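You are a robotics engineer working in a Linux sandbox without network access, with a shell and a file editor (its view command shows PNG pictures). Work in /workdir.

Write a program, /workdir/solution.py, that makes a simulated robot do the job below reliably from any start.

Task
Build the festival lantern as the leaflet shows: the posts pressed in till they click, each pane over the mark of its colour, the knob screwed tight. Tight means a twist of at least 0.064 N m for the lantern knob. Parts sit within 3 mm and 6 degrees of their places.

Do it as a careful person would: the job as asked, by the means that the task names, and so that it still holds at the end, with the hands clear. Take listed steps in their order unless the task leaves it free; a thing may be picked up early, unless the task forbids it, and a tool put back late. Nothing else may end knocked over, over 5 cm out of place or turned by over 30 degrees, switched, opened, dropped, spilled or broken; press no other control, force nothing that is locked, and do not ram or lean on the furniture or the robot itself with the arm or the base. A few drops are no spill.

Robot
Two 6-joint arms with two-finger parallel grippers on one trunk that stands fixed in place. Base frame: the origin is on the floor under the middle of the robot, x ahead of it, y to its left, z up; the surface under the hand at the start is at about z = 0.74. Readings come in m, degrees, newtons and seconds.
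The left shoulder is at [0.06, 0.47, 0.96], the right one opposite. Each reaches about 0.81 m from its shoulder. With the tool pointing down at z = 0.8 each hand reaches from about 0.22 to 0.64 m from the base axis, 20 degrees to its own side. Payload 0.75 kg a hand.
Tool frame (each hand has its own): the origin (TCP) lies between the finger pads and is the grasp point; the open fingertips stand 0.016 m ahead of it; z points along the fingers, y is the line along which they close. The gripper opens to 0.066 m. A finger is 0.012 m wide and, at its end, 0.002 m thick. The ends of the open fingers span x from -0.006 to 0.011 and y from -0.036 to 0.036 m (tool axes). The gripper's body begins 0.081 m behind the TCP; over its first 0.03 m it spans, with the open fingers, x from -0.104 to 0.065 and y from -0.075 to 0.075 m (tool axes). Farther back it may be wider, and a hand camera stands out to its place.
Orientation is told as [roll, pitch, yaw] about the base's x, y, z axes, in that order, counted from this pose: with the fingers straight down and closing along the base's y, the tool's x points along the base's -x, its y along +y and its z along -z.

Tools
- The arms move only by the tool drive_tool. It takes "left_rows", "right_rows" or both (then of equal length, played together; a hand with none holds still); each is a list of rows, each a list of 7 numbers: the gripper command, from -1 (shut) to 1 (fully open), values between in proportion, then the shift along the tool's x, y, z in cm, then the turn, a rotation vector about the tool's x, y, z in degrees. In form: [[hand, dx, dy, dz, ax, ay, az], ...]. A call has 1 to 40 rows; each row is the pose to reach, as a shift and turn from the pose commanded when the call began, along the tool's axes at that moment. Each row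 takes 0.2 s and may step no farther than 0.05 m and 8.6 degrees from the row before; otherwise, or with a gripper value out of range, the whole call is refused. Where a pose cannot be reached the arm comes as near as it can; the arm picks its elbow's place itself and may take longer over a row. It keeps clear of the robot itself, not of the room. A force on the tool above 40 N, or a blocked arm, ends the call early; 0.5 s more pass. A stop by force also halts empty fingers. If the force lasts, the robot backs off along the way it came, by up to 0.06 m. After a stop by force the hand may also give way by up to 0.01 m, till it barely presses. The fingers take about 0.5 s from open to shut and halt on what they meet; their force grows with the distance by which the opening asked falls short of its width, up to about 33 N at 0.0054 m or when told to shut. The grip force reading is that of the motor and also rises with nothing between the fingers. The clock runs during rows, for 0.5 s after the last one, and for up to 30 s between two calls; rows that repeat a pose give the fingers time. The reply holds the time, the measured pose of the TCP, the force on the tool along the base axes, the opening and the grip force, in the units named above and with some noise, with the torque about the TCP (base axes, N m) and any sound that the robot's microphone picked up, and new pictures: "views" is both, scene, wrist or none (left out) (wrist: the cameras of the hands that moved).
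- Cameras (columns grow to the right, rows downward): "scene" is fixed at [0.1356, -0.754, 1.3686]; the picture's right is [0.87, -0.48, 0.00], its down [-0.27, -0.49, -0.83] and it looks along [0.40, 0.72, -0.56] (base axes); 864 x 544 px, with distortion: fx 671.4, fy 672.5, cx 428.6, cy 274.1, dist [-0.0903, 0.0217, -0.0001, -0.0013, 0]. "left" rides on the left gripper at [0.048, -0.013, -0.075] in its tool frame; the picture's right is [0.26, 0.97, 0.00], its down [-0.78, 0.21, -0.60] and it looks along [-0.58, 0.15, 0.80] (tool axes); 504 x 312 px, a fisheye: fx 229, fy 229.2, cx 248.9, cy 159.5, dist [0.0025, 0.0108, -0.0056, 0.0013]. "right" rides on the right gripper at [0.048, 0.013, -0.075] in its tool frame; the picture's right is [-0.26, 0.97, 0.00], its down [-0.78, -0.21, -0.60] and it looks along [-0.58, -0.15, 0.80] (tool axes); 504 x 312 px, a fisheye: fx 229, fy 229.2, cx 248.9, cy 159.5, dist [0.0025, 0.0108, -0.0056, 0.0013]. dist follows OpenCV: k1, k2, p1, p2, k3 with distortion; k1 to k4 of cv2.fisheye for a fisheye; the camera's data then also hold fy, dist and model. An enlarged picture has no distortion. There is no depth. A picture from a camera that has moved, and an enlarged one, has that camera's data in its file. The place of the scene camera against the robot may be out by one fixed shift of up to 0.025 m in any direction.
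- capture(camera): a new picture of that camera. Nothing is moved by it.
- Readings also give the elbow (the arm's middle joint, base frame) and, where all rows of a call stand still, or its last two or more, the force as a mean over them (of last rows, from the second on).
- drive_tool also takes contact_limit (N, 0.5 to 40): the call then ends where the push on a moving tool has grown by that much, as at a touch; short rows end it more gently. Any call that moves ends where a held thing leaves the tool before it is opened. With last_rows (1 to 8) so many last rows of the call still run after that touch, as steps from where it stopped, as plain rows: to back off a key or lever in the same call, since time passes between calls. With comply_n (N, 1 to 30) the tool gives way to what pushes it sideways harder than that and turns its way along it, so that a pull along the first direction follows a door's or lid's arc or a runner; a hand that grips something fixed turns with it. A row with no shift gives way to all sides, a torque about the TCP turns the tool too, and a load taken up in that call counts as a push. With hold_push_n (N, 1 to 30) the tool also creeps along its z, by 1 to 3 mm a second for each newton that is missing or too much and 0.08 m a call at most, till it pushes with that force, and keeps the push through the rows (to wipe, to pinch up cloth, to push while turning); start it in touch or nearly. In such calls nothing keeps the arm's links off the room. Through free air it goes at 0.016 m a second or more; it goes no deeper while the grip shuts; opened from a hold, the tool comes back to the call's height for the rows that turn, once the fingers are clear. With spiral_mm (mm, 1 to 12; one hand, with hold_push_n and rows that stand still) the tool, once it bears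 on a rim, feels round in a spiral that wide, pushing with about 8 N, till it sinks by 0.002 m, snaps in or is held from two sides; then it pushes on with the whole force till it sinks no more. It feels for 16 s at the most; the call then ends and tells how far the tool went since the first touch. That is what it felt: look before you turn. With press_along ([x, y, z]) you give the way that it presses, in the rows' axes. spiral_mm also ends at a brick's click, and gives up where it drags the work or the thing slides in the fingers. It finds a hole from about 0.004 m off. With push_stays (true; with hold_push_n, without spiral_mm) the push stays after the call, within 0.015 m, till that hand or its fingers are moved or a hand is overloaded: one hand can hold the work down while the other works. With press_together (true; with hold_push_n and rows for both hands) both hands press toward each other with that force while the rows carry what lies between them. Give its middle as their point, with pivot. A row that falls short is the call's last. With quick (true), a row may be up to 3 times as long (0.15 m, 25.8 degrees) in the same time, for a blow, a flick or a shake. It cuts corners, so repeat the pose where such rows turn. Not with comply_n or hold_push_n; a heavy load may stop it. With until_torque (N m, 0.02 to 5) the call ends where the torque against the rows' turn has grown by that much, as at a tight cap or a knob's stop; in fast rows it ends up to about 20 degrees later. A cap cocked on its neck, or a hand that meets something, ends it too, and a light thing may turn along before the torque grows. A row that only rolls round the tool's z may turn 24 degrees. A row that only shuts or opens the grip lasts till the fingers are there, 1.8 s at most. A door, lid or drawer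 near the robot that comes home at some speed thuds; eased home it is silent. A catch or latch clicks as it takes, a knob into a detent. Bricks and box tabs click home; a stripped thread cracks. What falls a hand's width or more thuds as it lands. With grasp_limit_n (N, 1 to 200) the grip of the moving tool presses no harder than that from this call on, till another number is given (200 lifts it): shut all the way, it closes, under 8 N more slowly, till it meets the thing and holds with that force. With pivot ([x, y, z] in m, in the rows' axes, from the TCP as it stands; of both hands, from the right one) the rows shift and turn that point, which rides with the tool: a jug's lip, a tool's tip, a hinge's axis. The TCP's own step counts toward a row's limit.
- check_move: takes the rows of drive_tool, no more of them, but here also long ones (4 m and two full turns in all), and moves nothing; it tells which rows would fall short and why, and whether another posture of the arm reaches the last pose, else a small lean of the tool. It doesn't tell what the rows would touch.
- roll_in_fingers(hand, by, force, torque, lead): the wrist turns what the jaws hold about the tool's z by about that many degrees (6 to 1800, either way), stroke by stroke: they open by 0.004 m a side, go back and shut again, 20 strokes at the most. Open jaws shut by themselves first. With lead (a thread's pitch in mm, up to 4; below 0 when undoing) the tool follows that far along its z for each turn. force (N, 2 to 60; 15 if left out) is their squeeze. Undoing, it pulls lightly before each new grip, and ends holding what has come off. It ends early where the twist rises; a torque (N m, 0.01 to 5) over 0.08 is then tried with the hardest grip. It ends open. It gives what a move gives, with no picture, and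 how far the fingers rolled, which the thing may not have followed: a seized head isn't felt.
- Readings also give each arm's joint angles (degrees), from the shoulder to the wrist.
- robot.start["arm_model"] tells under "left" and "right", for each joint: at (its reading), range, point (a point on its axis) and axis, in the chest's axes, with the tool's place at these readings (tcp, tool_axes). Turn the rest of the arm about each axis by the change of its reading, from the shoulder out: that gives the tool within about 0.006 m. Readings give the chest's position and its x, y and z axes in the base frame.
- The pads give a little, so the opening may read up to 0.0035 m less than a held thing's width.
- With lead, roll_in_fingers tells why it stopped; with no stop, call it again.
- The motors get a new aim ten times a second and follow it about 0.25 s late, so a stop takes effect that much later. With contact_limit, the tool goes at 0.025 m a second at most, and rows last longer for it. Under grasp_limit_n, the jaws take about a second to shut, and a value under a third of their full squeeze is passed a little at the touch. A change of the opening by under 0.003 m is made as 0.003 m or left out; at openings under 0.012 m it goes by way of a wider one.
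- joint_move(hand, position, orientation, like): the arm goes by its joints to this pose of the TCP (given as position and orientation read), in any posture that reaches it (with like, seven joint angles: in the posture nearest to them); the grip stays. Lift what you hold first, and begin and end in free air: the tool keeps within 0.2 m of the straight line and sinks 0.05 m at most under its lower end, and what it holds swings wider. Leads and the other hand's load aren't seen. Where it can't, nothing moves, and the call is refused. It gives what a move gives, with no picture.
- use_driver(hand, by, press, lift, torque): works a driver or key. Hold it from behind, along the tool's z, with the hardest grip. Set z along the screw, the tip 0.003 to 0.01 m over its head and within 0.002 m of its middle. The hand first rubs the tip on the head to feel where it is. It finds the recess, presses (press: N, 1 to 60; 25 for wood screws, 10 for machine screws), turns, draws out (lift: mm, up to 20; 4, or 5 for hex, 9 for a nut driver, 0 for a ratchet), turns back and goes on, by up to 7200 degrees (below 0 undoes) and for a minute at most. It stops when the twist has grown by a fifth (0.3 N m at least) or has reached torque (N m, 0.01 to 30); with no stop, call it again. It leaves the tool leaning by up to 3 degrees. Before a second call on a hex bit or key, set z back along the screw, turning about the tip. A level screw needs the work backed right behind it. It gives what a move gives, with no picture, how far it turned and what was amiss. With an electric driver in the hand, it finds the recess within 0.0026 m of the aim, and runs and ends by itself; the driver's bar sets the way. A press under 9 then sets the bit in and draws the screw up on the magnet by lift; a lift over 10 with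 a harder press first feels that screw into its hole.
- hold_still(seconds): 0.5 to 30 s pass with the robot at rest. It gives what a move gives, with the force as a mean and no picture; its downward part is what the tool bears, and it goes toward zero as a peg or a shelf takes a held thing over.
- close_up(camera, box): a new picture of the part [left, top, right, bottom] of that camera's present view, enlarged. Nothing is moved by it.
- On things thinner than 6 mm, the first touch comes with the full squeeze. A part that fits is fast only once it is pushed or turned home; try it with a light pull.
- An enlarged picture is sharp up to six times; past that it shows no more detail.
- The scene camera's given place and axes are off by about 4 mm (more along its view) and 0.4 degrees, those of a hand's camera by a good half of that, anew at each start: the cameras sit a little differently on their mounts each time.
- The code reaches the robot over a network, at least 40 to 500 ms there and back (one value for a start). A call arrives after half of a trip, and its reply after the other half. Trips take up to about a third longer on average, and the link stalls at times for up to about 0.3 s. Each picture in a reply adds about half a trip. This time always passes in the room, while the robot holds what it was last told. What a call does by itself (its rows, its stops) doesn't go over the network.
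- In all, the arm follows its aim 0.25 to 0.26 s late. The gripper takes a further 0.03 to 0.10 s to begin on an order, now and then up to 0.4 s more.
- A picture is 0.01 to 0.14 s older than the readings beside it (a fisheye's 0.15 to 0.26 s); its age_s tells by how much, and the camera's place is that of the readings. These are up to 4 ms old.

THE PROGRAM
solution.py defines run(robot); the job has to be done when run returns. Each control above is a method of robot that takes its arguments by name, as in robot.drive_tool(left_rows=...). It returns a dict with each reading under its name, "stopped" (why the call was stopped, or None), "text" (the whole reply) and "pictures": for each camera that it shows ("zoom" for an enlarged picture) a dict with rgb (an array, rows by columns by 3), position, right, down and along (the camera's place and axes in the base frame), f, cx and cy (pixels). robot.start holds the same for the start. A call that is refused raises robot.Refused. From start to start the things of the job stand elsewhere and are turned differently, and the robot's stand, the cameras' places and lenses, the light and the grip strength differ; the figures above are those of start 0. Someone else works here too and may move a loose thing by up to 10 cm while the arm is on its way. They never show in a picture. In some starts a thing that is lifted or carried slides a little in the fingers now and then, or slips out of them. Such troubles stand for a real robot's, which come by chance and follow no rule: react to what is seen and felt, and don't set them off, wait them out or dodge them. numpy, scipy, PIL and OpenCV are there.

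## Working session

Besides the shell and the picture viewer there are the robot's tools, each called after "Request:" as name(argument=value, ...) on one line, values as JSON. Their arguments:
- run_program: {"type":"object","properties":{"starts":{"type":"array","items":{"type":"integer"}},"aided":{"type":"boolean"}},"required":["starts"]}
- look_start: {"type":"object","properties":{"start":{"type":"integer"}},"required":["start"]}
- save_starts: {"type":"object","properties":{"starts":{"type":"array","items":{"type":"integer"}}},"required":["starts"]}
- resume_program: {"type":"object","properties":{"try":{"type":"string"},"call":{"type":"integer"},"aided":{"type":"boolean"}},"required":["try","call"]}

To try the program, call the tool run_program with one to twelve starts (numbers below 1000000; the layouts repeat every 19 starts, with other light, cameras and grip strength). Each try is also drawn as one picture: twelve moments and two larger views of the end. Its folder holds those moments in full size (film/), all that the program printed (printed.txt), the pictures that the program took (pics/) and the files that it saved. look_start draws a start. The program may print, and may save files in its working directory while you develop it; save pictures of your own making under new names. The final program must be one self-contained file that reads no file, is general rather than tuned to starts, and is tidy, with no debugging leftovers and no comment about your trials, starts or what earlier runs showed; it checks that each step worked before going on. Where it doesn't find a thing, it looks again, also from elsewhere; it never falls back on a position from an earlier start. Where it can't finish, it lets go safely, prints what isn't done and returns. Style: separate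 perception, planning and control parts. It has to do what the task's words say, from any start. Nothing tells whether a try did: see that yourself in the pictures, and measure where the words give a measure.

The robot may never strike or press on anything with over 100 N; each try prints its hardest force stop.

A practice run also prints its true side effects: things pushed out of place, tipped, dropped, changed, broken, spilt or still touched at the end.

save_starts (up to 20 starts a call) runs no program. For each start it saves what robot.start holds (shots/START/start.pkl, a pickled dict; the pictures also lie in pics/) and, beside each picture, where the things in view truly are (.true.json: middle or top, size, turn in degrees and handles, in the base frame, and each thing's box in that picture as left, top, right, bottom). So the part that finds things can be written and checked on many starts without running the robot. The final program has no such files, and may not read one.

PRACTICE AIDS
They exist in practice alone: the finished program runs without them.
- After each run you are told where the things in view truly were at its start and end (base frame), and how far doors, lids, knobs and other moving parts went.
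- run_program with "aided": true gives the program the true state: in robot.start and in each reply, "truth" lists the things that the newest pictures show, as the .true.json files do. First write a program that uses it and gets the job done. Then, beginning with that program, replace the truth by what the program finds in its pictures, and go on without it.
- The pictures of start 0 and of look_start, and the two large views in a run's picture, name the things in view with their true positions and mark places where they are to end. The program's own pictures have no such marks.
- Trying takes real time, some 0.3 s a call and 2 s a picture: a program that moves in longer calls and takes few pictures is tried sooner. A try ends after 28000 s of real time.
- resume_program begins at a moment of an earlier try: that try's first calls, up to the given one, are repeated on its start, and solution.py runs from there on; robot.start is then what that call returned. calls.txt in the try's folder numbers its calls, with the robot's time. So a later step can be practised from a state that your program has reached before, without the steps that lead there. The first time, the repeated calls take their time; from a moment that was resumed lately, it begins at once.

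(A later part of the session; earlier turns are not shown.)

```bash
cd /workdir && wc -l dev/src/*.py dev/*.py && cat dev/build.sh dev/resume.sh dev/tr.sh
```

```text
   170 dev/src/a_geometry.py
   253 dev/src/b_shapes.py
   292 dev/src/c_vision.py
   184 dev/src/d_chain.py
   271 dev/src/e_world.py
   241 dev/src/f_arm.py
   178 dev/src/g_look.py
   342 dev/src/h_job.py
    16 dev/an1.py
    18 dev/an2.py
    27 dev/an3.py
    31 dev/an4.py
    14 dev/an5.py
    15 dev/an6.py
    58 dev/base_exp.py
    17 dev/e1.py
    19 dev/e2.py
    30 dev/e3.py
     7 dev/fits.py
    15 dev/geo1.py
   117 dev/hooks.py
    28 dev/kin.py
    64 dev/lib.py
     7 dev/m1.py
    12 dev/m10.py
     8 dev/m11.py
    10 dev/m12.py
     5 dev/m2.py
     8 dev/m3.py
    17 dev/m4.py
    34 dev/m5.py
     5 dev/m6.py
    12 dev/m7.py
    23 dev/m8.py
    22 dev/m9.py
    12 dev/mont.py
    16 dev/plot.py
    74 dev/q_base.py
  1931 dev/sol.py
    13 dev/t_base.py
     8 dev/t_cal.py
    14 dev/t_fing.py
    13 dev/t_free.py
    16 dev/t_spot.py
    33 dev/x1.py
    76 dev/x2.py
    13 dev/x3.py
    17 dev/x4.py
    52 dev/x_common.py
    48 dev/x_knob.py
     6 dev/x_old.py
  4912 total
#!/bin/bash
# build.sh [extra files] -> dev build ; build.sh final -> clean build.  Always writes dev/sol.py (importable, no hooks)
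cd /workdir/dev
cat src/*.py > sol.py
if [ "$1" = final ]; then cp sol.py ../solution.py; else cat sol.py hooks.py "$@" > ../solution.py; fi
python3 -c "import ast;ast.parse(open('/workdir/solution.py').read())" && wc -l ../solution.py
#!/bin/bash
# resume.sh RUN:CALL,RUN:CALL [extra files] : dev build that resumes from checkpoints
cd /workdir/dev; python3 - "$1" <<'P'
import pickle,sys,zlib,base64
out=[]
for a in sys.argv[1].split(','):
    run,c=a.split(':'); c=int(c); d=pickle.load(open('/workdir/runs/%s/log.pkl'%run,'rb'))
    t=[float(l.split()[1]) for l in open('/workdir/runs/%s/trace.txt'%run) if 'CKPT' in l and int(l.split()[0])==c][0]
    out.append((c,base64.b64encode(zlib.compress(d['ckpt'][c])),t))
open('/workdir/tmp/resume.py','w').write('\nRESUME = %r\n'%out)
P
shift; ./build.sh /workdir/tmp/resume.py "$@"
#!/bin/bash
# tr.sh RUN FROM TO : part of a trace
awk -v a=${2:-0} -v b=${3:-99999} '$1+0>=a && $1+0<=b && $1 ~ /^[0-9]+$/' /workdir/runs/$1/trace.txt | grep -v "allow a turn" | sed -E 's/^ *([0-9]+) +[0-9]+ +/\1 /; s/ +/ /g; s/\[ /[/g; s/\. / /g; s/\.\]/]/g' | cut -c1-${W:-200}
```

```bash
cd /workdir && cat dev/src/a_geometry.py dev/src/b_shapes.py
```

```text
"""Builds the festival lantern: candle, six posts, six panes, crown ring, dome and knob.

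The file has five parts: geometry, the shapes of the things, perception, planning and
control; the job itself follows at the end. Units are metres, radians and newtons.
"""
import functools
import itertools

import cv2
import numpy as np
from scipy.optimize import least_squares
from scipy.spatial import ConvexHull
from scipy.spatial.transform import Rotation

MM = 1e-3
DEG = np.pi / 180
UP = np.array([0.0, 0.0, 1.0])
FINGERS_DOWN = np.diag([-1.0, 1.0, -1.0])
inv = np.linalg.inv
norm = np.linalg.norm


class Trouble(Exception):
    """A step cannot be done."""


class Upset(Trouble):
    """Things are not as they were thought to be; a new look may mend that."""


# ======================================================================================
# Geometry
# ======================================================================================

def frame(rotation=np.eye(3), position=(0, 0, 0)):
    pose = np.eye(4)
    pose[:3, :3], pose[:3, 3] = rotation, position
    return pose


def turn(vector):
    return cv2.Rodrigues(np.asarray(vector, float))[0]


def shift(x=0.0, y=0.0, z=0.0):
    return frame(position=(x, y, z))


def upright(position, yaw=0.0):
    return frame(turn(UP * yaw), position)


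def twist(step):
    """The pose that a shift and a rotation vector stand for."""
    return frame(turn(step[3:6]), step[:3])


def untwist(pose):
    return np.r_[pose[:3, 3], Rotation.from_matrix(pose[:3, :3]).as_rotvec()]


def gap(pose, target):
    """Shift and turn, along the base axes, that take a pose to a target."""
    return np.r_[target[:3, 3] - pose[:3, 3],
                 Rotation.from_matrix(target[:3, :3] @ pose[:3, :3].T).as_rotvec()]


def apply(pose, points):
    return np.asarray(points, float) @ pose[:3, :3].T + pose[:3, 3]


def unit(vectors):
    return vectors / np.maximum(norm(vectors, axis=-1, keepdims=True), 1e-12)


def heading(angle):
    return np.array([np.cos(angle), np.sin(angle), 0.0])


def bearing(vector):
    return np.arctan2(vector[1], vector[0])


def yaw_of(pose):
    return bearing(pose[:3, 0])


def tilt_of(pose):
    return np.arccos(np.clip(pose[2, 2], -1, 1))


def wrap(angle, period=2 * np.pi):
    return (angle + period / 2) % period - period / 2


def polygon(radius, z, corners, start=0.0):
    angles = start + np.arange(corners) * 2 * np.pi / corners
    return np.c_[radius * np.cos(angles), radius * np.sin(angles), np.full(corners, z)]


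def lathe(profile, corners=36, start=0.0):
    """The corners of a body of revolution with the given (radius, height) profile."""
    return np.vstack([polygon(r, z, corners, start) for r, z in profile])


def box(xs, ys, zs):
    return np.array(list(itertools.product(xs, ys, zs)), float)


def along_path(corners, step, closed=True, trim=0.0):
    """Points and tangents spread evenly along a polyline, keeping off its corners by trim."""
    corners = np.asarray(corners, float)
    ends = np.roll(corners, -1, axis=0)
    if not closed:
        corners, ends = corners[:-1], ends[:-1]
    tangents = unit(ends - corners)
    lengths = np.maximum(norm(ends - corners, axis=1) - 2 * trim, 0)
    edges = np.r_[0, np.cumsum(lengths)]
    count = max(int(edges[-1] / step), 1)
    way = (np.arange(count) + 0.5) * edges[-1] / count
    i = np.clip(np.searchsorted(edges, way) - 1, 0, len(corners) - 1)
    return corners[i] + tangents[i] * (way - edges[i] + trim)[:, None], tangents[i]


def thin_out(points, cell):
    return points[np.unique(np.floor(points / cell), axis=0, return_index=True)[1]]


class Solid:
    """A convex body, given by its corners."""

    def __init__(self, corners):
        hull = ConvexHull(corners)
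        self.corners = np.asarray(corners)[hull.vertices]
        self.planes = np.unique(hull.equations.round(6), axis=0)
        self.triangles = np.asarray(corners)[hull.simplices]
        self.middle = self.corners.mean(0)

    def surface(self, step):
        points = [self.corners]
        for a, b, c in self.triangles:
            count = int(max(norm(a - b), norm(b - c), norm(c - a)) / step) + 1
            i, j = np.triu_indices(count + 1)
            points.append(a + np.outer(i / count, b - a) + np.outer(1 - j / count, c - a))
        return np.vstack(points)

    def distance(self, points):
        """How far the points lie outside; a lower bound, and negative inside."""
        return (points @ self.planes[:, :3].T + self.planes[:, 3]).max(-1)

    def hides(self, eye, points, margin):
        """Whether the body, grown by the margin, lies between the eye and the points."""
        at_eye = self.planes[:, :3] @ eye + self.planes[:, 3] - margin
        slope = (points - eye) @ self.planes[:, :3].T
        slope = np.where(np.abs(slope) < 1e-12, 1e-12, slope)
        crossing = -at_eye / slope
        enter = np.where(slope < 0, crossing, 0).max(1)
        leave = np.where(slope > 0, crossing, 1).min(1)
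        return np.maximum(enter, 0) < np.minimum(leave, 1)

    def silhouette(self, eye, step):
        """Points and tangents of the outline that the body shows to the eye."""
        axis = unit(self.middle - eye)
        across = unit(np.cross(axis, [0.31, 0.57, 0.11]))
        rays = self.corners - eye
        flat = rays @ np.c_[across, np.cross(axis, across)] / (rays @ axis)[:, None]
        rim = cv2.convexHull((flat * 1000).astype(np.float32), returnPoints=False).ravel()
        return along_path(self.corners[rim], step)


# ======================================================================================
# The shapes of the things
# ======================================================================================

TABLE = 0.74
WORK_AREA = np.array([(0.12, -0.72), (0.8, 0.6)])
TABLE_SAMPLES = box(np.arange(0.25, 0.7, 0.015), np.arange(-0.65, 0.45, 0.015), [TABLE])
TRAY_FLOOR = 4 * MM
BASE_HEIGHT = 22 * MM
SOCKET_CIRCLE = 62 * MM
PEG, POST_BODY, POST_TOP = 13 * MM, 106 * MM, 116 * MM
RING_HEIGHT = 11 * MM
RECESS, SPIGOT, NECK_TOP, THREAD_TOP = 7 * MM, 6 * MM, 53 * MM, 60 * MM
RACK_PITCH = 46 * MM
PANE_COLOURS = ("pink", "orange", "teal")
MARK_COLOURS = PANE_COLOURS * 2

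# The colours of the things under even light.
PAINT = {
    "pink": (205, 75, 145), "orange": (235, 130, 55), "teal": (45, 140, 150), "red": (190, 40, 50),
    "wood": (150, 95, 70), "table": (195, 160, 125),
}
# How paints of little colour differ from the table (see tints_of), and how much that varies.
PLAIN_PAINT = {
    "table": ((0, 0, -0.05), (0.07, 0.07, 0.3)), "wood": ((0.16, -0.02, -0.37), (0.06, 0.08, 0.25)),
    "wax": ((-0.15, 0.16, 0.2), (0.07, 0.08, 0.35)), "brass": ((-0.03, -0.45, -0.3), (0.12, 0.2, 0.5)),
    "blue": ((-0.35, 0.5, -0.6), (0.12, 0.15, 0.35)), "dark": ((0.2, 0.05, -1.5), (0.22, 0.2, 0.5)),
}


def contrast(left, right):
    """The way in which the colour changes across an edge, from its right to its left."""
    return unit(np.log(np.array(PAINT[left], float) / PAINT[right]))


class Shape:
    """Convex solids, and the edges by which a camera can place them.

    outlined are those solids whose silhouettes show; lines are (points, tangents) or
    (points, tangents, contrast) of edges that are fixed on the thing.
    """

    def __init__(self, solids=(), outlined=(), lines=(), step=2 * MM):
        self.outlined = [Solid(corners) for corners in outlined]
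        self.solids = [Solid(corners) for corners in solids] + self.outlined
        self.lines, self.step = list(lines), step
        self.hull = Solid(np.vstack([solid.corners for solid in self.solids]))
        self.corners = self.hull.corners

    def cloud(self):
        """Points all over the surface."""
        return thin_out(np.vstack([solid.surface(5 * MM) for solid in self.solids]), 6 * MM)

    def edges(self, eye):
        """Points, tangents and contrasts of the edges that the thing does not hide itself."""
        parts = self.lines + [solid.silhouette(eye, self.step) for solid in self.outlined]
        points, tangents = (np.vstack([part[i] for part in parts]) for i in (0, 1))
        tints = np.vstack([np.tile(part[2] if len(part) > 2 else np.zeros(3), (len(part[0]), 1)) for part in parts])
        shown = ~self.hides(eye, points, -0.15 * MM)
        return points[shown], tangents[shown], tints[shown]

    def hides(self, eye, points, margin):
        hidden = np.zeros(len(points), bool)
        near = np.flatnonzero(self.hull.hides(eye, points, max(margin, 0)))
        if len(near):
            for solid in self.solids:
                hidden[near] |= solid.hides(eye, points[near], margin)
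        return hidden


class Group:
    """Several shapes, each with its pose, that a camera places as one."""

    def __init__(self, members):
        self.members = members
        self.corners = np.vstack([apply(pose, shape.corners) for shape, pose in members])

    def edges(self, eye):
        parts = []
        for shape, pose in self.members:
            points, tangents, tints = shape.edges(apply(inv(pose), eye))
            points = apply(pose, points)
            shown = np.ones(len(points), bool)
            for other, place in self.members:
                if place is not pose:
                    shown &= ~other.hides(apply(inv(place), eye), apply(inv(place), points), -0.15 * MM)
            parts.append((points[shown], tangents[shown] @ pose[:3, :3].T, tints[shown]))
        return tuple(np.vstack(part) for part in zip(*parts))


def round_edge(radius, z, middle=(0, 0, 0), step=3 * MM):
    return along_path(polygon(radius, z, 48) + middle, step)


def socket_pose(k):
    """In the base's frame, the place of post k."""
    return upright(SOCKET_CIRCLE * heading(60 * DEG * k))


def bay_pose(k):
    """In the base's frame, the place of the pane over mark k, between posts k and k + 1."""
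    angle = (30 + 60 * k) * DEG
    return upright(SOCKET_CIRCLE * np.cos(30 * DEG) * heading(angle), angle + np.pi / 2)


def mark_corners(k):
    corners = np.array([(48, -17, 0), (72, -17, 0), (72, 17, 0), (48, 17, 0)]) * MM
    return apply(upright((0, 0, 0), (30 + 60 * k) * DEG), corners)


def make_base():
    """The frame lies in the middle of the top, with x toward socket 0."""
    lines = [(*along_path(mark_corners(k), 3 * MM, trim=1.5 * MM), contrast(colour, "wood"))
             for k, colour in enumerate(MARK_COLOURS)]
    lines.append(along_path(polygon(88 * MM, 0, 6), 4 * MM, trim=2 * MM))
    return Shape([lathe([(88 * MM, -BASE_HEIGHT), (88 * MM, 0)], 6)], lines=lines)


def make_post():
    """The frame lies where the peg begins, with x toward a groove."""
    section = [(5.3, 0.7), (8.45, 2.45), (9.5, 0)]
    top = [(5.8, 0), (8.9, 1.3), (9.5, 0)]
    rib = np.array([(u, side * v, z) for z, corners in ((0, section), (101, section), (105, top))
                    for u, v in corners for side in (1, -1)]) * MM
    ribs = [apply(upright((0, 0, 0), (30 + 60 * k) * DEG), rib) for k in range(6)]
    core = lathe([(5.8 * MM, 0), (5.8 * MM, POST_BODY)], 6, 30 * DEG)
    peg = lathe([(4 * MM, -PEG), (5.2 * MM, 2 * MM - PEG), (5.2 * MM, 0)], 6, 30 * DEG)
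    pin = lathe([(4 * MM, POST_BODY), (4 * MM, POST_BODY + 6 * MM), (1.8 * MM, POST_TOP)], 16)
    return Shape([core, peg], ribs + [pin], step=2.5 * MM)


def make_pane():
    """The frame lies in the middle of the foot, with y across the faces."""
    outline = [(22.5, 0), (25.5, 3), (25.5, 101), (22.5, 104)]
    return Shape(outlined=[np.array([(s * x, y, z) for x, z in outline for s in (1, -1) for y in (-1.5, 1.5)]) * MM])


def make_ring():
    """The frame lies in the middle of the underside, with x toward a hole."""
    piece = np.array([(80, 0), (60, 34.64), (36.1, 20.85), (41.7, 0)]) * MM
    pieces = [apply(upright((0, 0, 0), 60 * DEG * k), [(x, side * y, z) for x, y in piece for z in (0, RING_HEIGHT)])
              for k in range(6) for side in (1, -1)]
    lines = [along_path(polygon(80 * MM, RING_HEIGHT, 6), 3 * MM, trim=2 * MM), round_edge(41.7 * MM, RING_HEIGHT)]
    lines += [round_edge(6.3 * MM, RING_HEIGHT, socket_pose(k)[:3, 3]) for k in range(6)]
    return Shape(pieces, lines=lines)


def make_dome():
    """The frame lies in the middle of the underside."""
    shell = [(46, 6)] + [(46 * np.cos(a), 9.5 + 31 * np.sin(a)) for a in np.linspace(0, 80 * DEG, 9)]
    neck, stud = [(11.4, 38), (11.4, 52), (10.5, 53)], [(2.9, 53), (2.9, 63.5), (2, 65)]
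    return Shape([lathe(np.array([(40, 0), (40, 6)]) * MM)], [lathe(np.array(p) * MM) for p in (shell, neck, stud)])


def make_rack():
    """The tray with its two racks. The frame lies on the table under the first post, x along the row."""
    batten = np.array([(-13, -14), (243, -14), (247, -10), (247, 10), (243, 14), (-13, 14), (-17, 10), (-17, -10)])
    rails = [[(-15, y, 24), (245, y, 24)] for y in (97, 143)]
    lines = [along_path(np.c_[batten, np.full(8, 19)] * MM, 5 * MM)]
    lines += [along_path(np.array(rail) * MM, 5 * MM, closed=False) for rail in rails]
    solids = [np.array([(x, y, z) for x, y in batten for z in (4, 19)]), box((-17, 247), (97, 143), (4, 24)),
              box((-23, 253), (-42, 192), (0, 10))]
    return Shape([corners * MM for corners in solids], lines=lines)


def make_tray():
    """The rim of the tray that holds the ring. The frame lies on the table under its middle."""
    bars = [box((s * 133, s * 139), (-119, 119), (0, 11)) for s in (1, -1)]
    bars += [box((-139, 139), (s * 113, s * 119), (0, 11)) for s in (1, -1)]
    rim = np.array([(139, 119, 11), (-139, 119, 11), (-139, -119, 11), (139, -119, 11)]) * MM
    return Shape([corners * MM for corners in bars], lines=[along_path(rim, 6 * MM, trim=20 * MM)])


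BASE, POST, PANE, RING, DOME = make_base(), make_post(), make_pane(), make_ring(), make_dome()
RACK, TRAY = make_rack(), make_tray()
CANDLE = Shape(outlined=[lathe(np.array(profile) * MM) for profile in
                         ([(19, 0), (19, 38.5), (17.8, 40)], [(2.2, 40), (4, 45), (0.8, 58)])])

KNOB = Shape(outlined=[lathe(np.array(profile) * MM) for profile in
                       ([(12, 0), (12, 14.5), (11, 16), (4.6, 20.5)], [(4.6, 20.5), (3.3, 25.5), (0.3, 28)])], step=1.5 * MM)

# One finger in the tool's frame, with its tip on the plane y = 0, and the rest of the hand.
FINGER_PARTS = [
    np.vstack([box((-2, 8), (0, 3), [17]), box((-28, 20), (2, 26), [-35])]) * MM,
    np.vstack([box((-28, 20), (2, 26), [-35]), box((-34, 27), (3, 28), [-47, -75])]) * MM,
]
FINGERS = [Shape([part * [1, side, 1] for part in FINGER_PARTS]) for side in (1, -1)]
HAND = Shape([box((-50, 28), (-75, 75), (-72, -200)) * MM, box((-104, 0), (-45, 45), (-90, -140)) * MM,
              box((25, 65), (-30, 30), (-68, -95)) * MM])
PAD = np.array([2.5, 0, 11]) * MM        # where the fingertips press
FULL_OPENING = 0.066
ROBOT_PLATE = Shape([box((0.05, 0.175), (-0.6, 0.6), (0.82, 0.855))])
SHAPES = {"robot": ROBOT_PLATE, "tray": TRAY, "rack": RACK, "base": BASE, "candle": CANDLE, "post": POST, "pane": PANE,
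          "ring": RING, "dome": DOME, "knob": KNOB}




class Pattern:
    """The paints by which a thing is first made out in a wide picture.

    A patch holds a paint, a height over the table, points about the thing's middle and a weight,
    which is negative where the paint should not be. period is the turn after which it looks the same.
    """

    def __init__(self, patches, period=0.0, step=6 * DEG):
        self.patches = [(paint, height * MM, points, weight) for paint, height, points, weight in patches]
        self.yaws = np.arange(0, max(period, step) - step / 2, step)


def patch(xs, ys):
    """Points all over a rectangle that is given in millimetres."""
    return box(np.arange(xs[0], xs[1] + 0.1, 1.5), np.arange(ys[0], ys[1] + 0.1, 1.5), [0]) * MM


def band(inner, outer, corners=48):
    """Points between two regular polygons with these radii in millimetres."""
    return np.vstack([along_path(polygon(r * MM, 0, corners), 1.5 * MM)[0] for r in np.arange(inner + 0.5, outer, 1.5)])


def border(xs, ys, inner, outer):
    """Points along a rectangle, from inner to outer millimetres outside it."""
    points = patch(np.add(xs, (-outer, outer)), np.add(ys, (-outer, outer)))
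    outside = np.abs(points[:, :2] / MM - [np.mean(xs), np.mean(ys)]) - [np.ptp(xs) / 2, np.ptp(ys) / 2]
    return points[outside.max(1) > inner]


def marks(*bays):
    return np.vstack([apply(upright((0, 0, 0), (30 + 60 * k) * DEG), patch((48, 72), (-17, 17))) for k in bays])


def row(points):
    return np.vstack([points + (RACK_PITCH * k, 0, 0) for k in range(6)])


PATTERNS = {
    "base": Pattern([("pink", 22, marks(0, 3), 0.5), ("pink", 22, marks(1, 2, 4, 5), -0.5), ("pink", 22, band(0, 40), -0.5),
                     ("teal", 22, marks(2, 5), 0.5), ("teal", 22, marks(0, 1, 3, 4), -0.5), ("teal", 22, band(0, 40), -0.5)], np.pi),
    "ring": Pattern([("wood", 23, band(52, 78, 6), 1), ("wood", 23, band(0, 34), -0.6), ("wood", 23, band(84, 96, 6), -0.6)], 60 * DEG, 4 * DEG),
    "tray": Pattern([("blue", 8, border((-139, 139), (-119, 119), -14, -2), 1),
                     ("blue", 8, border((-139, 139), (-119, 119), 2, 14), -1)], np.pi, 3 * DEG),
    "dome": Pattern([("red", 12, band(0, 42), 0.6), ("red", 30, band(0, 30), 0.4), ("red", 12, band(54, 66), -1)]),
    "candle": Pattern([("wax", 4, band(0, 17), 0.4), ("wax", 22, band(0, 17), 0.3), ("wax", 41, band(9, 17), 0.3),
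                       ("wax", 4, band(23, 30), -0.5), ("wax", 41, band(23, 30), -0.5)]),
    "knob": Pattern([("brass", 6, band(0, 10), 0.3), ("brass", 15, band(0, 10), 0.3), ("brass", 8, band(18, 26), -0.5),
                     (("table", "blue"), 8, band(18, 30), 0.4)]),
    "rack": Pattern([("dark", 50, row(band(0, 6)), 0.15), ("dark", 115, row(band(0, 6)), 0.15),
                     (PANE_COLOURS, 50, row(patch((0, 0), (98, 142))), 0.15), (PANE_COLOURS, 100, row(patch((0, 0), (98, 142))), 0.15),
                     ("blue", 8, border((-23, 253), (-42, 192), -12, -2), 0.4),
                     ("blue", 8, border((-23, 253), (-42, 192), 2, 12), -0.4)], 2 * np.pi, 3 * DEG),
}
```

```bash
cd /workdir && cat dev/src/c_vision.py
```

```text
# ======================================================================================
# Perception
# ======================================================================================

class Lens:
    """A pinhole or fisheye projection."""

    def __init__(self, data):
        self.focal = np.array([data["f"], data.get("fy", data["f"])], float)
        self.centre = np.array([data["cx"], data["cy"]], float)
        self.fisheye = np.array(data["dist"], float) if data.get("model") == "fisheye" else None
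        self.size = np.array(data["rgb"].shape[1::-1])

    def project(self, rays):
        if self.fisheye is None:
            return self.centre + self.focal * rays[..., :2] / np.maximum(rays[..., 2:], 1e-4)
        off = np.maximum(norm(rays[..., :2], axis=-1, keepdims=True), 1e-9)
        angle = np.arctan2(off, rays[..., 2:])
        k1, k2, k3, k4 = self.fisheye
        a2 = np.minimum(angle, 1.5) ** 2
        return self.centre + self.focal * rays[..., :2] / off * angle * (1 + a2 * (k1 + a2 * (k2 + a2 * (k3 + a2 * k4))))

    def inside(self, pixels, border=2):
        within = np.all((pixels > border) & (pixels < self.size - 1 - border), axis=-1)
        if self.fisheye is not None:
            within &= norm(pixels - self.centre, axis=-1) < 0.49 * self.size[0]
        return within


class Picture:
    """What a hand's camera saw, with the camera's true pose and the things that block its view."""

    def __init__(self, data, pose, blockers):
        self.lens, self.rgb = Lens(data), np.asarray(data["rgb"], np.float32)
        self.smooth = cv2.GaussianBlur(self.rgb, (0, 0), 0.8)
        self.pose, self.blockers = pose, blockers

    @property
    def eye(self):
        return self.pose[:3, 3]

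    def project(self, points):
        return self.lens.project((points - self.eye) @ self.pose[:3, :3])

    def shows(self, points, others=()):
        """Whether the points lie in the picture, clear of the fingers and of other things."""
        shown = self.lens.inside(self.project(points))
        for (shape, pose), margin in [(b, 1.5 * MM) for b in self.blockers] + [(o, 0.7 * MM) for o in others]:
            rest = np.flatnonzero(shown)
            if len(rest):
                local = inv(pose)
                shown[rest] = ~shape.hides(apply(local, self.eye), apply(local, points[rest]), margin)
        return shown

    def sample(self, pixels, image=None):
        pixels = pixels.astype(np.float32).reshape(len(pixels), -1, 2)
        return cv2.remap(self.smooth if image is None else image, pixels, None, cv2.INTER_LINEAR,
                         borderMode=cv2.BORDER_REPLICATE)


class Probes:
    """Short scan lines across the edges that a thing would show in a picture."""

    SPACING = 0.5

    def __init__(self, picture, shape, pose, reach, others):
        points, tangents, tints = shape.edges(apply(inv(pose), picture.eye))
        world = apply(pose, points)
        shown = picture.shows(world, others)
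        points, tangents, tints, world = points[shown], tangents[shown], tints[shown], world[shown]
        pixels = picture.project(world)
        moves = np.stack([picture.project(world + 1e-5 * axis) - pixels for axis in pose[:3, :3].T], -1) / 1e-5
        along = np.einsum("nij,nj->ni", moves, tangents)
        across = unit(along[:, ::-1] * [1, -1])
        pull = np.einsum("ni,nij->nj", across, moves)
        self.count = len(points)
        self.scale = norm(pull, axis=1)                       # pixels for each metre
        self.jacobian = np.c_[pull, np.cross(points, pull)]   # pixels for each unit of twist
        self.weight = np.minimum(norm(along, axis=1) / np.maximum(self.scale, 1e-9), 1)
        if not self.count:
            return
        self.half = int(np.clip(reach * np.median(self.scale), 2.5, 90) / self.SPACING) + 2
        self.offsets = np.arange(-self.half, self.half + 1) * self.SPACING
        lines = pixels[:, None] + across[:, None] * self.offsets[:, None]
        colours = np.mean([picture.sample(lines + (unit(along) * k)[:, None]) for k in (-1.5, 0, 1.5)], axis=0)
        change = np.gradient(colours, self.SPACING, axis=1)
        self.steepness = norm(change, axis=2)
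        relative = change / (colours + 15)
        strength = self.steepness / (norm(colours, axis=2) + 40)
        agreement = np.einsum("nsc,nc->ns", unit(relative), tints)
        gate = np.where(tints.any(1)[:, None], np.clip(agreement * 2 - 0.4, 0, 1), 1)
        self.response = np.tanh((strength / 0.025) ** 1.5) * gate * picture.lens.inside(lines, 1)
        self.peaks = np.zeros(self.response.shape, bool)
        middle = self.steepness[:, 1:-1]
        self.peaks[:, 1:-1] = (middle > self.steepness[:, :-2]) & (middle >= self.steepness[:, 2:])
        self.quality = self.peaks * self.response * np.sqrt(self.steepness / (self.steepness.max(1, keepdims=True) + 1e-6))

    def scores(self, steps, blur):
        """How well the edges are met after each of these twists."""
        kernel = np.exp(-0.5 * (np.arange(-3 * blur, 3 * blur + 0.1, self.SPACING) / blur) ** 2)
        side = len(kernel) // 2
        padded = np.pad(self.quality, ((0, 0), (side, len(kernel))))
        spread = np.max([padded[:, i:i + len(self.offsets)] * k for i, k in enumerate(kernel)], axis=0)
        spread[:, [0, -1]] = 0
        spread = (spread * self.weight[:, None]).astype(np.float32)
        rows = np.arange(self.count)
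        out = []
        for chunk in np.array_split(steps, len(steps) // 2000 + 1):
            index = np.clip(np.rint(chunk @ self.jacobian.T / self.SPACING).astype(int) + self.half, 0, 2 * self.half)
            out.append(spread[rows, index].sum(1))
        return np.concatenate(out)

    def match(self, reach):
        """For each scan line the offset of the likeliest edge, in pixels, and its strength."""
        sigma = np.maximum(reach * self.scale / 1.5, 1.2)[:, None]
        i = np.clip((self.quality * np.exp(-0.5 * (self.offsets / sigma) ** 2)).argmax(1), 1, 2 * self.half - 1)
        rows = np.arange(self.count)
        before, top, after = (self.steepness[rows, i + k] for k in (-1, 0, 1))
        fine = np.clip(0.5 * (before - after) / np.minimum(before - 2 * top + after, -1e-6), -1, 1)
        return self.offsets[i] + fine * self.SPACING, self.response[rows, i] * self.peaks[rows, i]


class Fit:
    """A pose found in pictures: share is the part of the expected edges that was met."""

    def __init__(self, pose, share=0.0, count=0, covariance=None):
        self.pose, self.share, self.count, self.covariance = pose, share, count, covariance


def spread_of(shifts, turns, about=np.eye(4)):
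    """A covariance of a thing's twists, from deviations in millimetres and degrees of a frame on it."""
    rotation, place = about[:3, :3], about[:3, 3]
    carry = np.block([[rotation, np.cross(place, rotation.T).T], [np.zeros((3, 3)), rotation]])
    return carry @ np.diag(np.r_[np.broadcast_to(shifts, 3) * MM, np.broadcast_to(turns, 3) * DEG] ** 2) @ carry.T


def scan_poses(pictures, shape, pose, covariance, others, keep):
    """The best few poses on a grid that spans the uncertainty of the given pose."""
    root = np.linalg.cholesky(covariance)
    first = [p for p in (Probes(picture, shape, pose, 0, others) for picture in pictures) if p.count]
    if not first:
        return [pose]
    moved = np.vstack([p.jacobian @ root / p.scale[:, None] for p in first])
    probes = [p for p in (Probes(picture, shape, pose, 2.5 * norm(moved, axis=1).max(), others) for picture in pictures)
              if p.count]
    effect = np.vstack([p.jacobian @ root for p in probes])
    values, directions = np.linalg.eigh(effect.T @ effect / len(effect))
    sizes = np.sqrt(np.maximum(values, 1e-12))
    cell = 1.2
    while np.prod(2 * np.floor(2.5 * sizes / cell) + 1) > 30000:
        cell *= 1.15
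    grid = np.stack(np.meshgrid(*[np.arange(-n, n + 1) * cell / size for size, n in
                                  zip(sizes, np.floor(2.5 * sizes / cell))]), -1).reshape(-1, 6)
    grid = grid[norm(grid, axis=1) < 3.2]
    steps = grid @ directions.T @ root.T
    scores = sum(p.scores(steps, 0.75 * cell) for p in probes) / len(effect) - 0.004 * (grid ** 2).sum(1)
    best = []
    for _ in range(keep):
        i = scores.argmax()
        best.append(pose @ twist(steps[i]))
        scores[norm((grid - grid[i]) * sizes, axis=1) < 2.5 * cell] = -np.inf
        if np.isinf(scores.max()):
            break
    return best


def refine_pose(pictures, shape, pose, expected, covariance, others, reaches):
    """Pulls the thing's edges onto those of the pictures, from a pose that is nearly right."""
    stiffness = inv(covariance)
    fit = Fit(pose)
    for reach in reaches:
        probes = [p for p in (Probes(picture, shape, pose, reach, others) for picture in pictures) if p.count]
        if not probes:
            return fit
        offsets, strengths = (np.concatenate(x) for x in zip(*[p.match(reach) for p in probes]))
        jacobian, scale, weight = (np.concatenate([getattr(p, name) for p in probes])
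                                   for name in ("jacobian", "scale", "weight"))
        noise = np.hypot(0.3, 0.1 * MM * scale)
        drift = untwist(inv(expected) @ pose)
        step = np.zeros(6)
        for width in np.geomspace(np.maximum(reach * scale / 2, noise), noise, 6):
            miss = offsets - jacobian @ step
            trust = 0.25 * weight * strengths / (1 + (miss / width) ** 2) ** 2 / noise ** 2
            information = jacobian.T @ (jacobian * trust[:, None]) + stiffness
            step = np.linalg.solve(information, jacobian.T @ (trust * offsets) - stiffness @ drift)
        pose = pose @ twist(step)
        met = weight * np.minimum(2 * strengths, 1) * np.exp(-0.5 * ((offsets - jacobian @ step) / (2 * noise)) ** 2)
        fit = Fit(pose, met.sum() / weight.sum(), met.sum(), inv(information))
    return fit


def fit_pose(pictures, shape, expected, covariance, others=(), keep=3):
    """The pose near the expected one at which the shape fits the pictures best."""
    fits = [refine_pose(pictures, shape, pose, expected, covariance, others, (1.5 * MM, 0.8 * MM, 0.5 * MM))
            for pose in scan_poses(pictures, shape, expected, covariance, others, keep)]

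    def merit(fit):
        drift = untwist(inv(expected) @ fit.pose)
        return fit.share - 0.004 * drift @ np.linalg.solve(covariance, drift)

    return max(fits, key=merit)


def tints_of(rgb):
    """Colours as the logarithms of red over green, of blue over green and of their brightness."""
    logs = np.log(np.asarray(rgb, np.float32) + 10)
    return np.stack([logs[..., 0] - logs[..., 1], logs[..., 2] - logs[..., 1], logs.mean(-1)], -1)


def vivid_likeness(rgb, paint):
    """From 0 to 1, how much each pixel has the hue and depth of a paint, however bright."""
    def chroma(values):
        logs = np.log(np.asarray(values, np.float32) + 10)
        return logs - logs.mean(-1, keepdims=True)

    pixels, wanted = chroma(rgb), chroma(PAINT[paint])
    depth = norm(pixels, axis=-1) + 1e-6
    cosine = pixels @ unit(wanted) / depth
    return np.clip((cosine - 0.8) / 0.12, 0, 1) * np.clip(depth / norm(wanted) * 5 - 1.2, 0, 1)


class TopView:
    """A picture laid onto a grid over the table, as if all that it shows lay at one height."""

    CELL = 3 * MM
    UNSEEN = 0.25

    def __init__(self, picture, area=WORK_AREA, others=()):
        self.picture, self.others = picture, others
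        self.grid = np.stack(np.meshgrid(*[np.arange(a, b, self.CELL) for a, b in zip(*area)], [TABLE], indexing="ij"), -1)[:, :, 0]
        self.pixels, self.paint, self.layer = (functools.cache(f) for f in (self.pixels, self.paint, self.layer))

    def pixels(self, height):
        points = self.grid + UP * height
        return self.picture.project(points), self.picture.shows(points.reshape(-1, 3), self.others).reshape(points.shape[:2])

    def paint(self, name):
        """How much each pixel looks like a paint. Plain paints are told by comparing them with the table."""
        picture = self.picture
        if isinstance(name, tuple):
            return np.max([self.paint(one) for one in name], axis=0)
        if name not in PLAIN_PAINT:
            return vivid_likeness(picture.smooth, name).astype(np.float32)
        tints = tints_of(picture.smooth)
        table = picture.sample(picture.project(TABLE_SAMPLES), tints)[picture.shows(TABLE_SAMPLES), 0]
        warm = table[vivid_likeness(np.exp(np.c_[table[:, 0], 0 * table[:, 0], table[:, 1]] + 5), "table") > 0.5]
        table = np.median(warm[warm[:, 2] >= np.median(warm[:, 2]) - 0.15], axis=0) if len(warm) > 20 else tints_of(PAINT["table"])
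        middle, spread = np.array(PLAIN_PAINT[name])
        return np.exp(-0.5 * (((tints - table - middle) / spread) ** 2).sum(-1) ** 2 / 4).astype(np.float32)

    def layer(self, paint, height):
        pixels, shown = self.pixels(height)
        return np.where(shown, self.picture.sample(pixels, self.paint(paint)), self.UNSEEN).astype(np.float32)

    def mean_around(self, layer, points):
        """For each cell the mean of the layer at these points around it."""
        index = np.rint(points[:, :2] / self.CELL).astype(int)
        half = np.abs(index).max()
        kernel = np.zeros((2 * half + 1, 2 * half + 1), np.float32)
        np.add.at(kernel, tuple((index + half).T), 1 / len(points))
        return cv2.filter2D(layer, -1, kernel, borderType=cv2.BORDER_REPLICATE)

    def spot(self, pattern, count):
        """The likeliest places of a pattern: scores, and poses on the table."""
        scores = np.array([sum(weight * self.mean_around(self.layer(paint, height), points @ turn(UP * yaw).T)
                               for paint, height, points, weight in pattern.patches) for yaw in pattern.yaws])
        best, yaws = scores.max(0), pattern.yaws[scores.argmax(0)]
        found = []
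        for _ in range(count):
            cell = np.unravel_index(best.argmax(), best.shape)
            found.append((best[cell], upright(self.grid[cell], yaws[cell])))
            best[norm(self.grid - self.grid[cell], axis=2) < 0.02] = -np.inf
        return found


def pane_colour(picture, pose, others):
    """The colour of the pane at this pose, or None if it does not show plainly."""
    points = apply(pose, box(np.linspace(-0.022, 0.022, 12), [0], np.linspace(0.03, 0.1, 15)))
    points = points[picture.shows(points, others)]
    if len(points) < 10:
        return None
    rgb = picture.sample(picture.project(points))
    votes = np.array([vivid_likeness(rgb, colour).mean() for colour in PANE_COLOURS])
    return PANE_COLOURS[votes.argmax()] if votes.max() > 0.2 + 2 * np.median(votes) else None


def free_table(views, base):
    """For each cell of the views' grid, how far it is to the nearest place that is not bare table."""
    bare = np.max([view.layer("table", 0) for view in views], axis=0) > 0.5
    bare |= norm(views[0].grid - base, axis=2) < 0.095
    bare = cv2.morphologyEx(bare.astype(np.uint8), cv2.MORPH_CLOSE, np.ones((4, 4), np.uint8))
    return cv2.distanceTransform(np.pad(bare, 1), cv2.DIST_L2, 5)[1:-1, 1:-1] * TopView.CELL
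```

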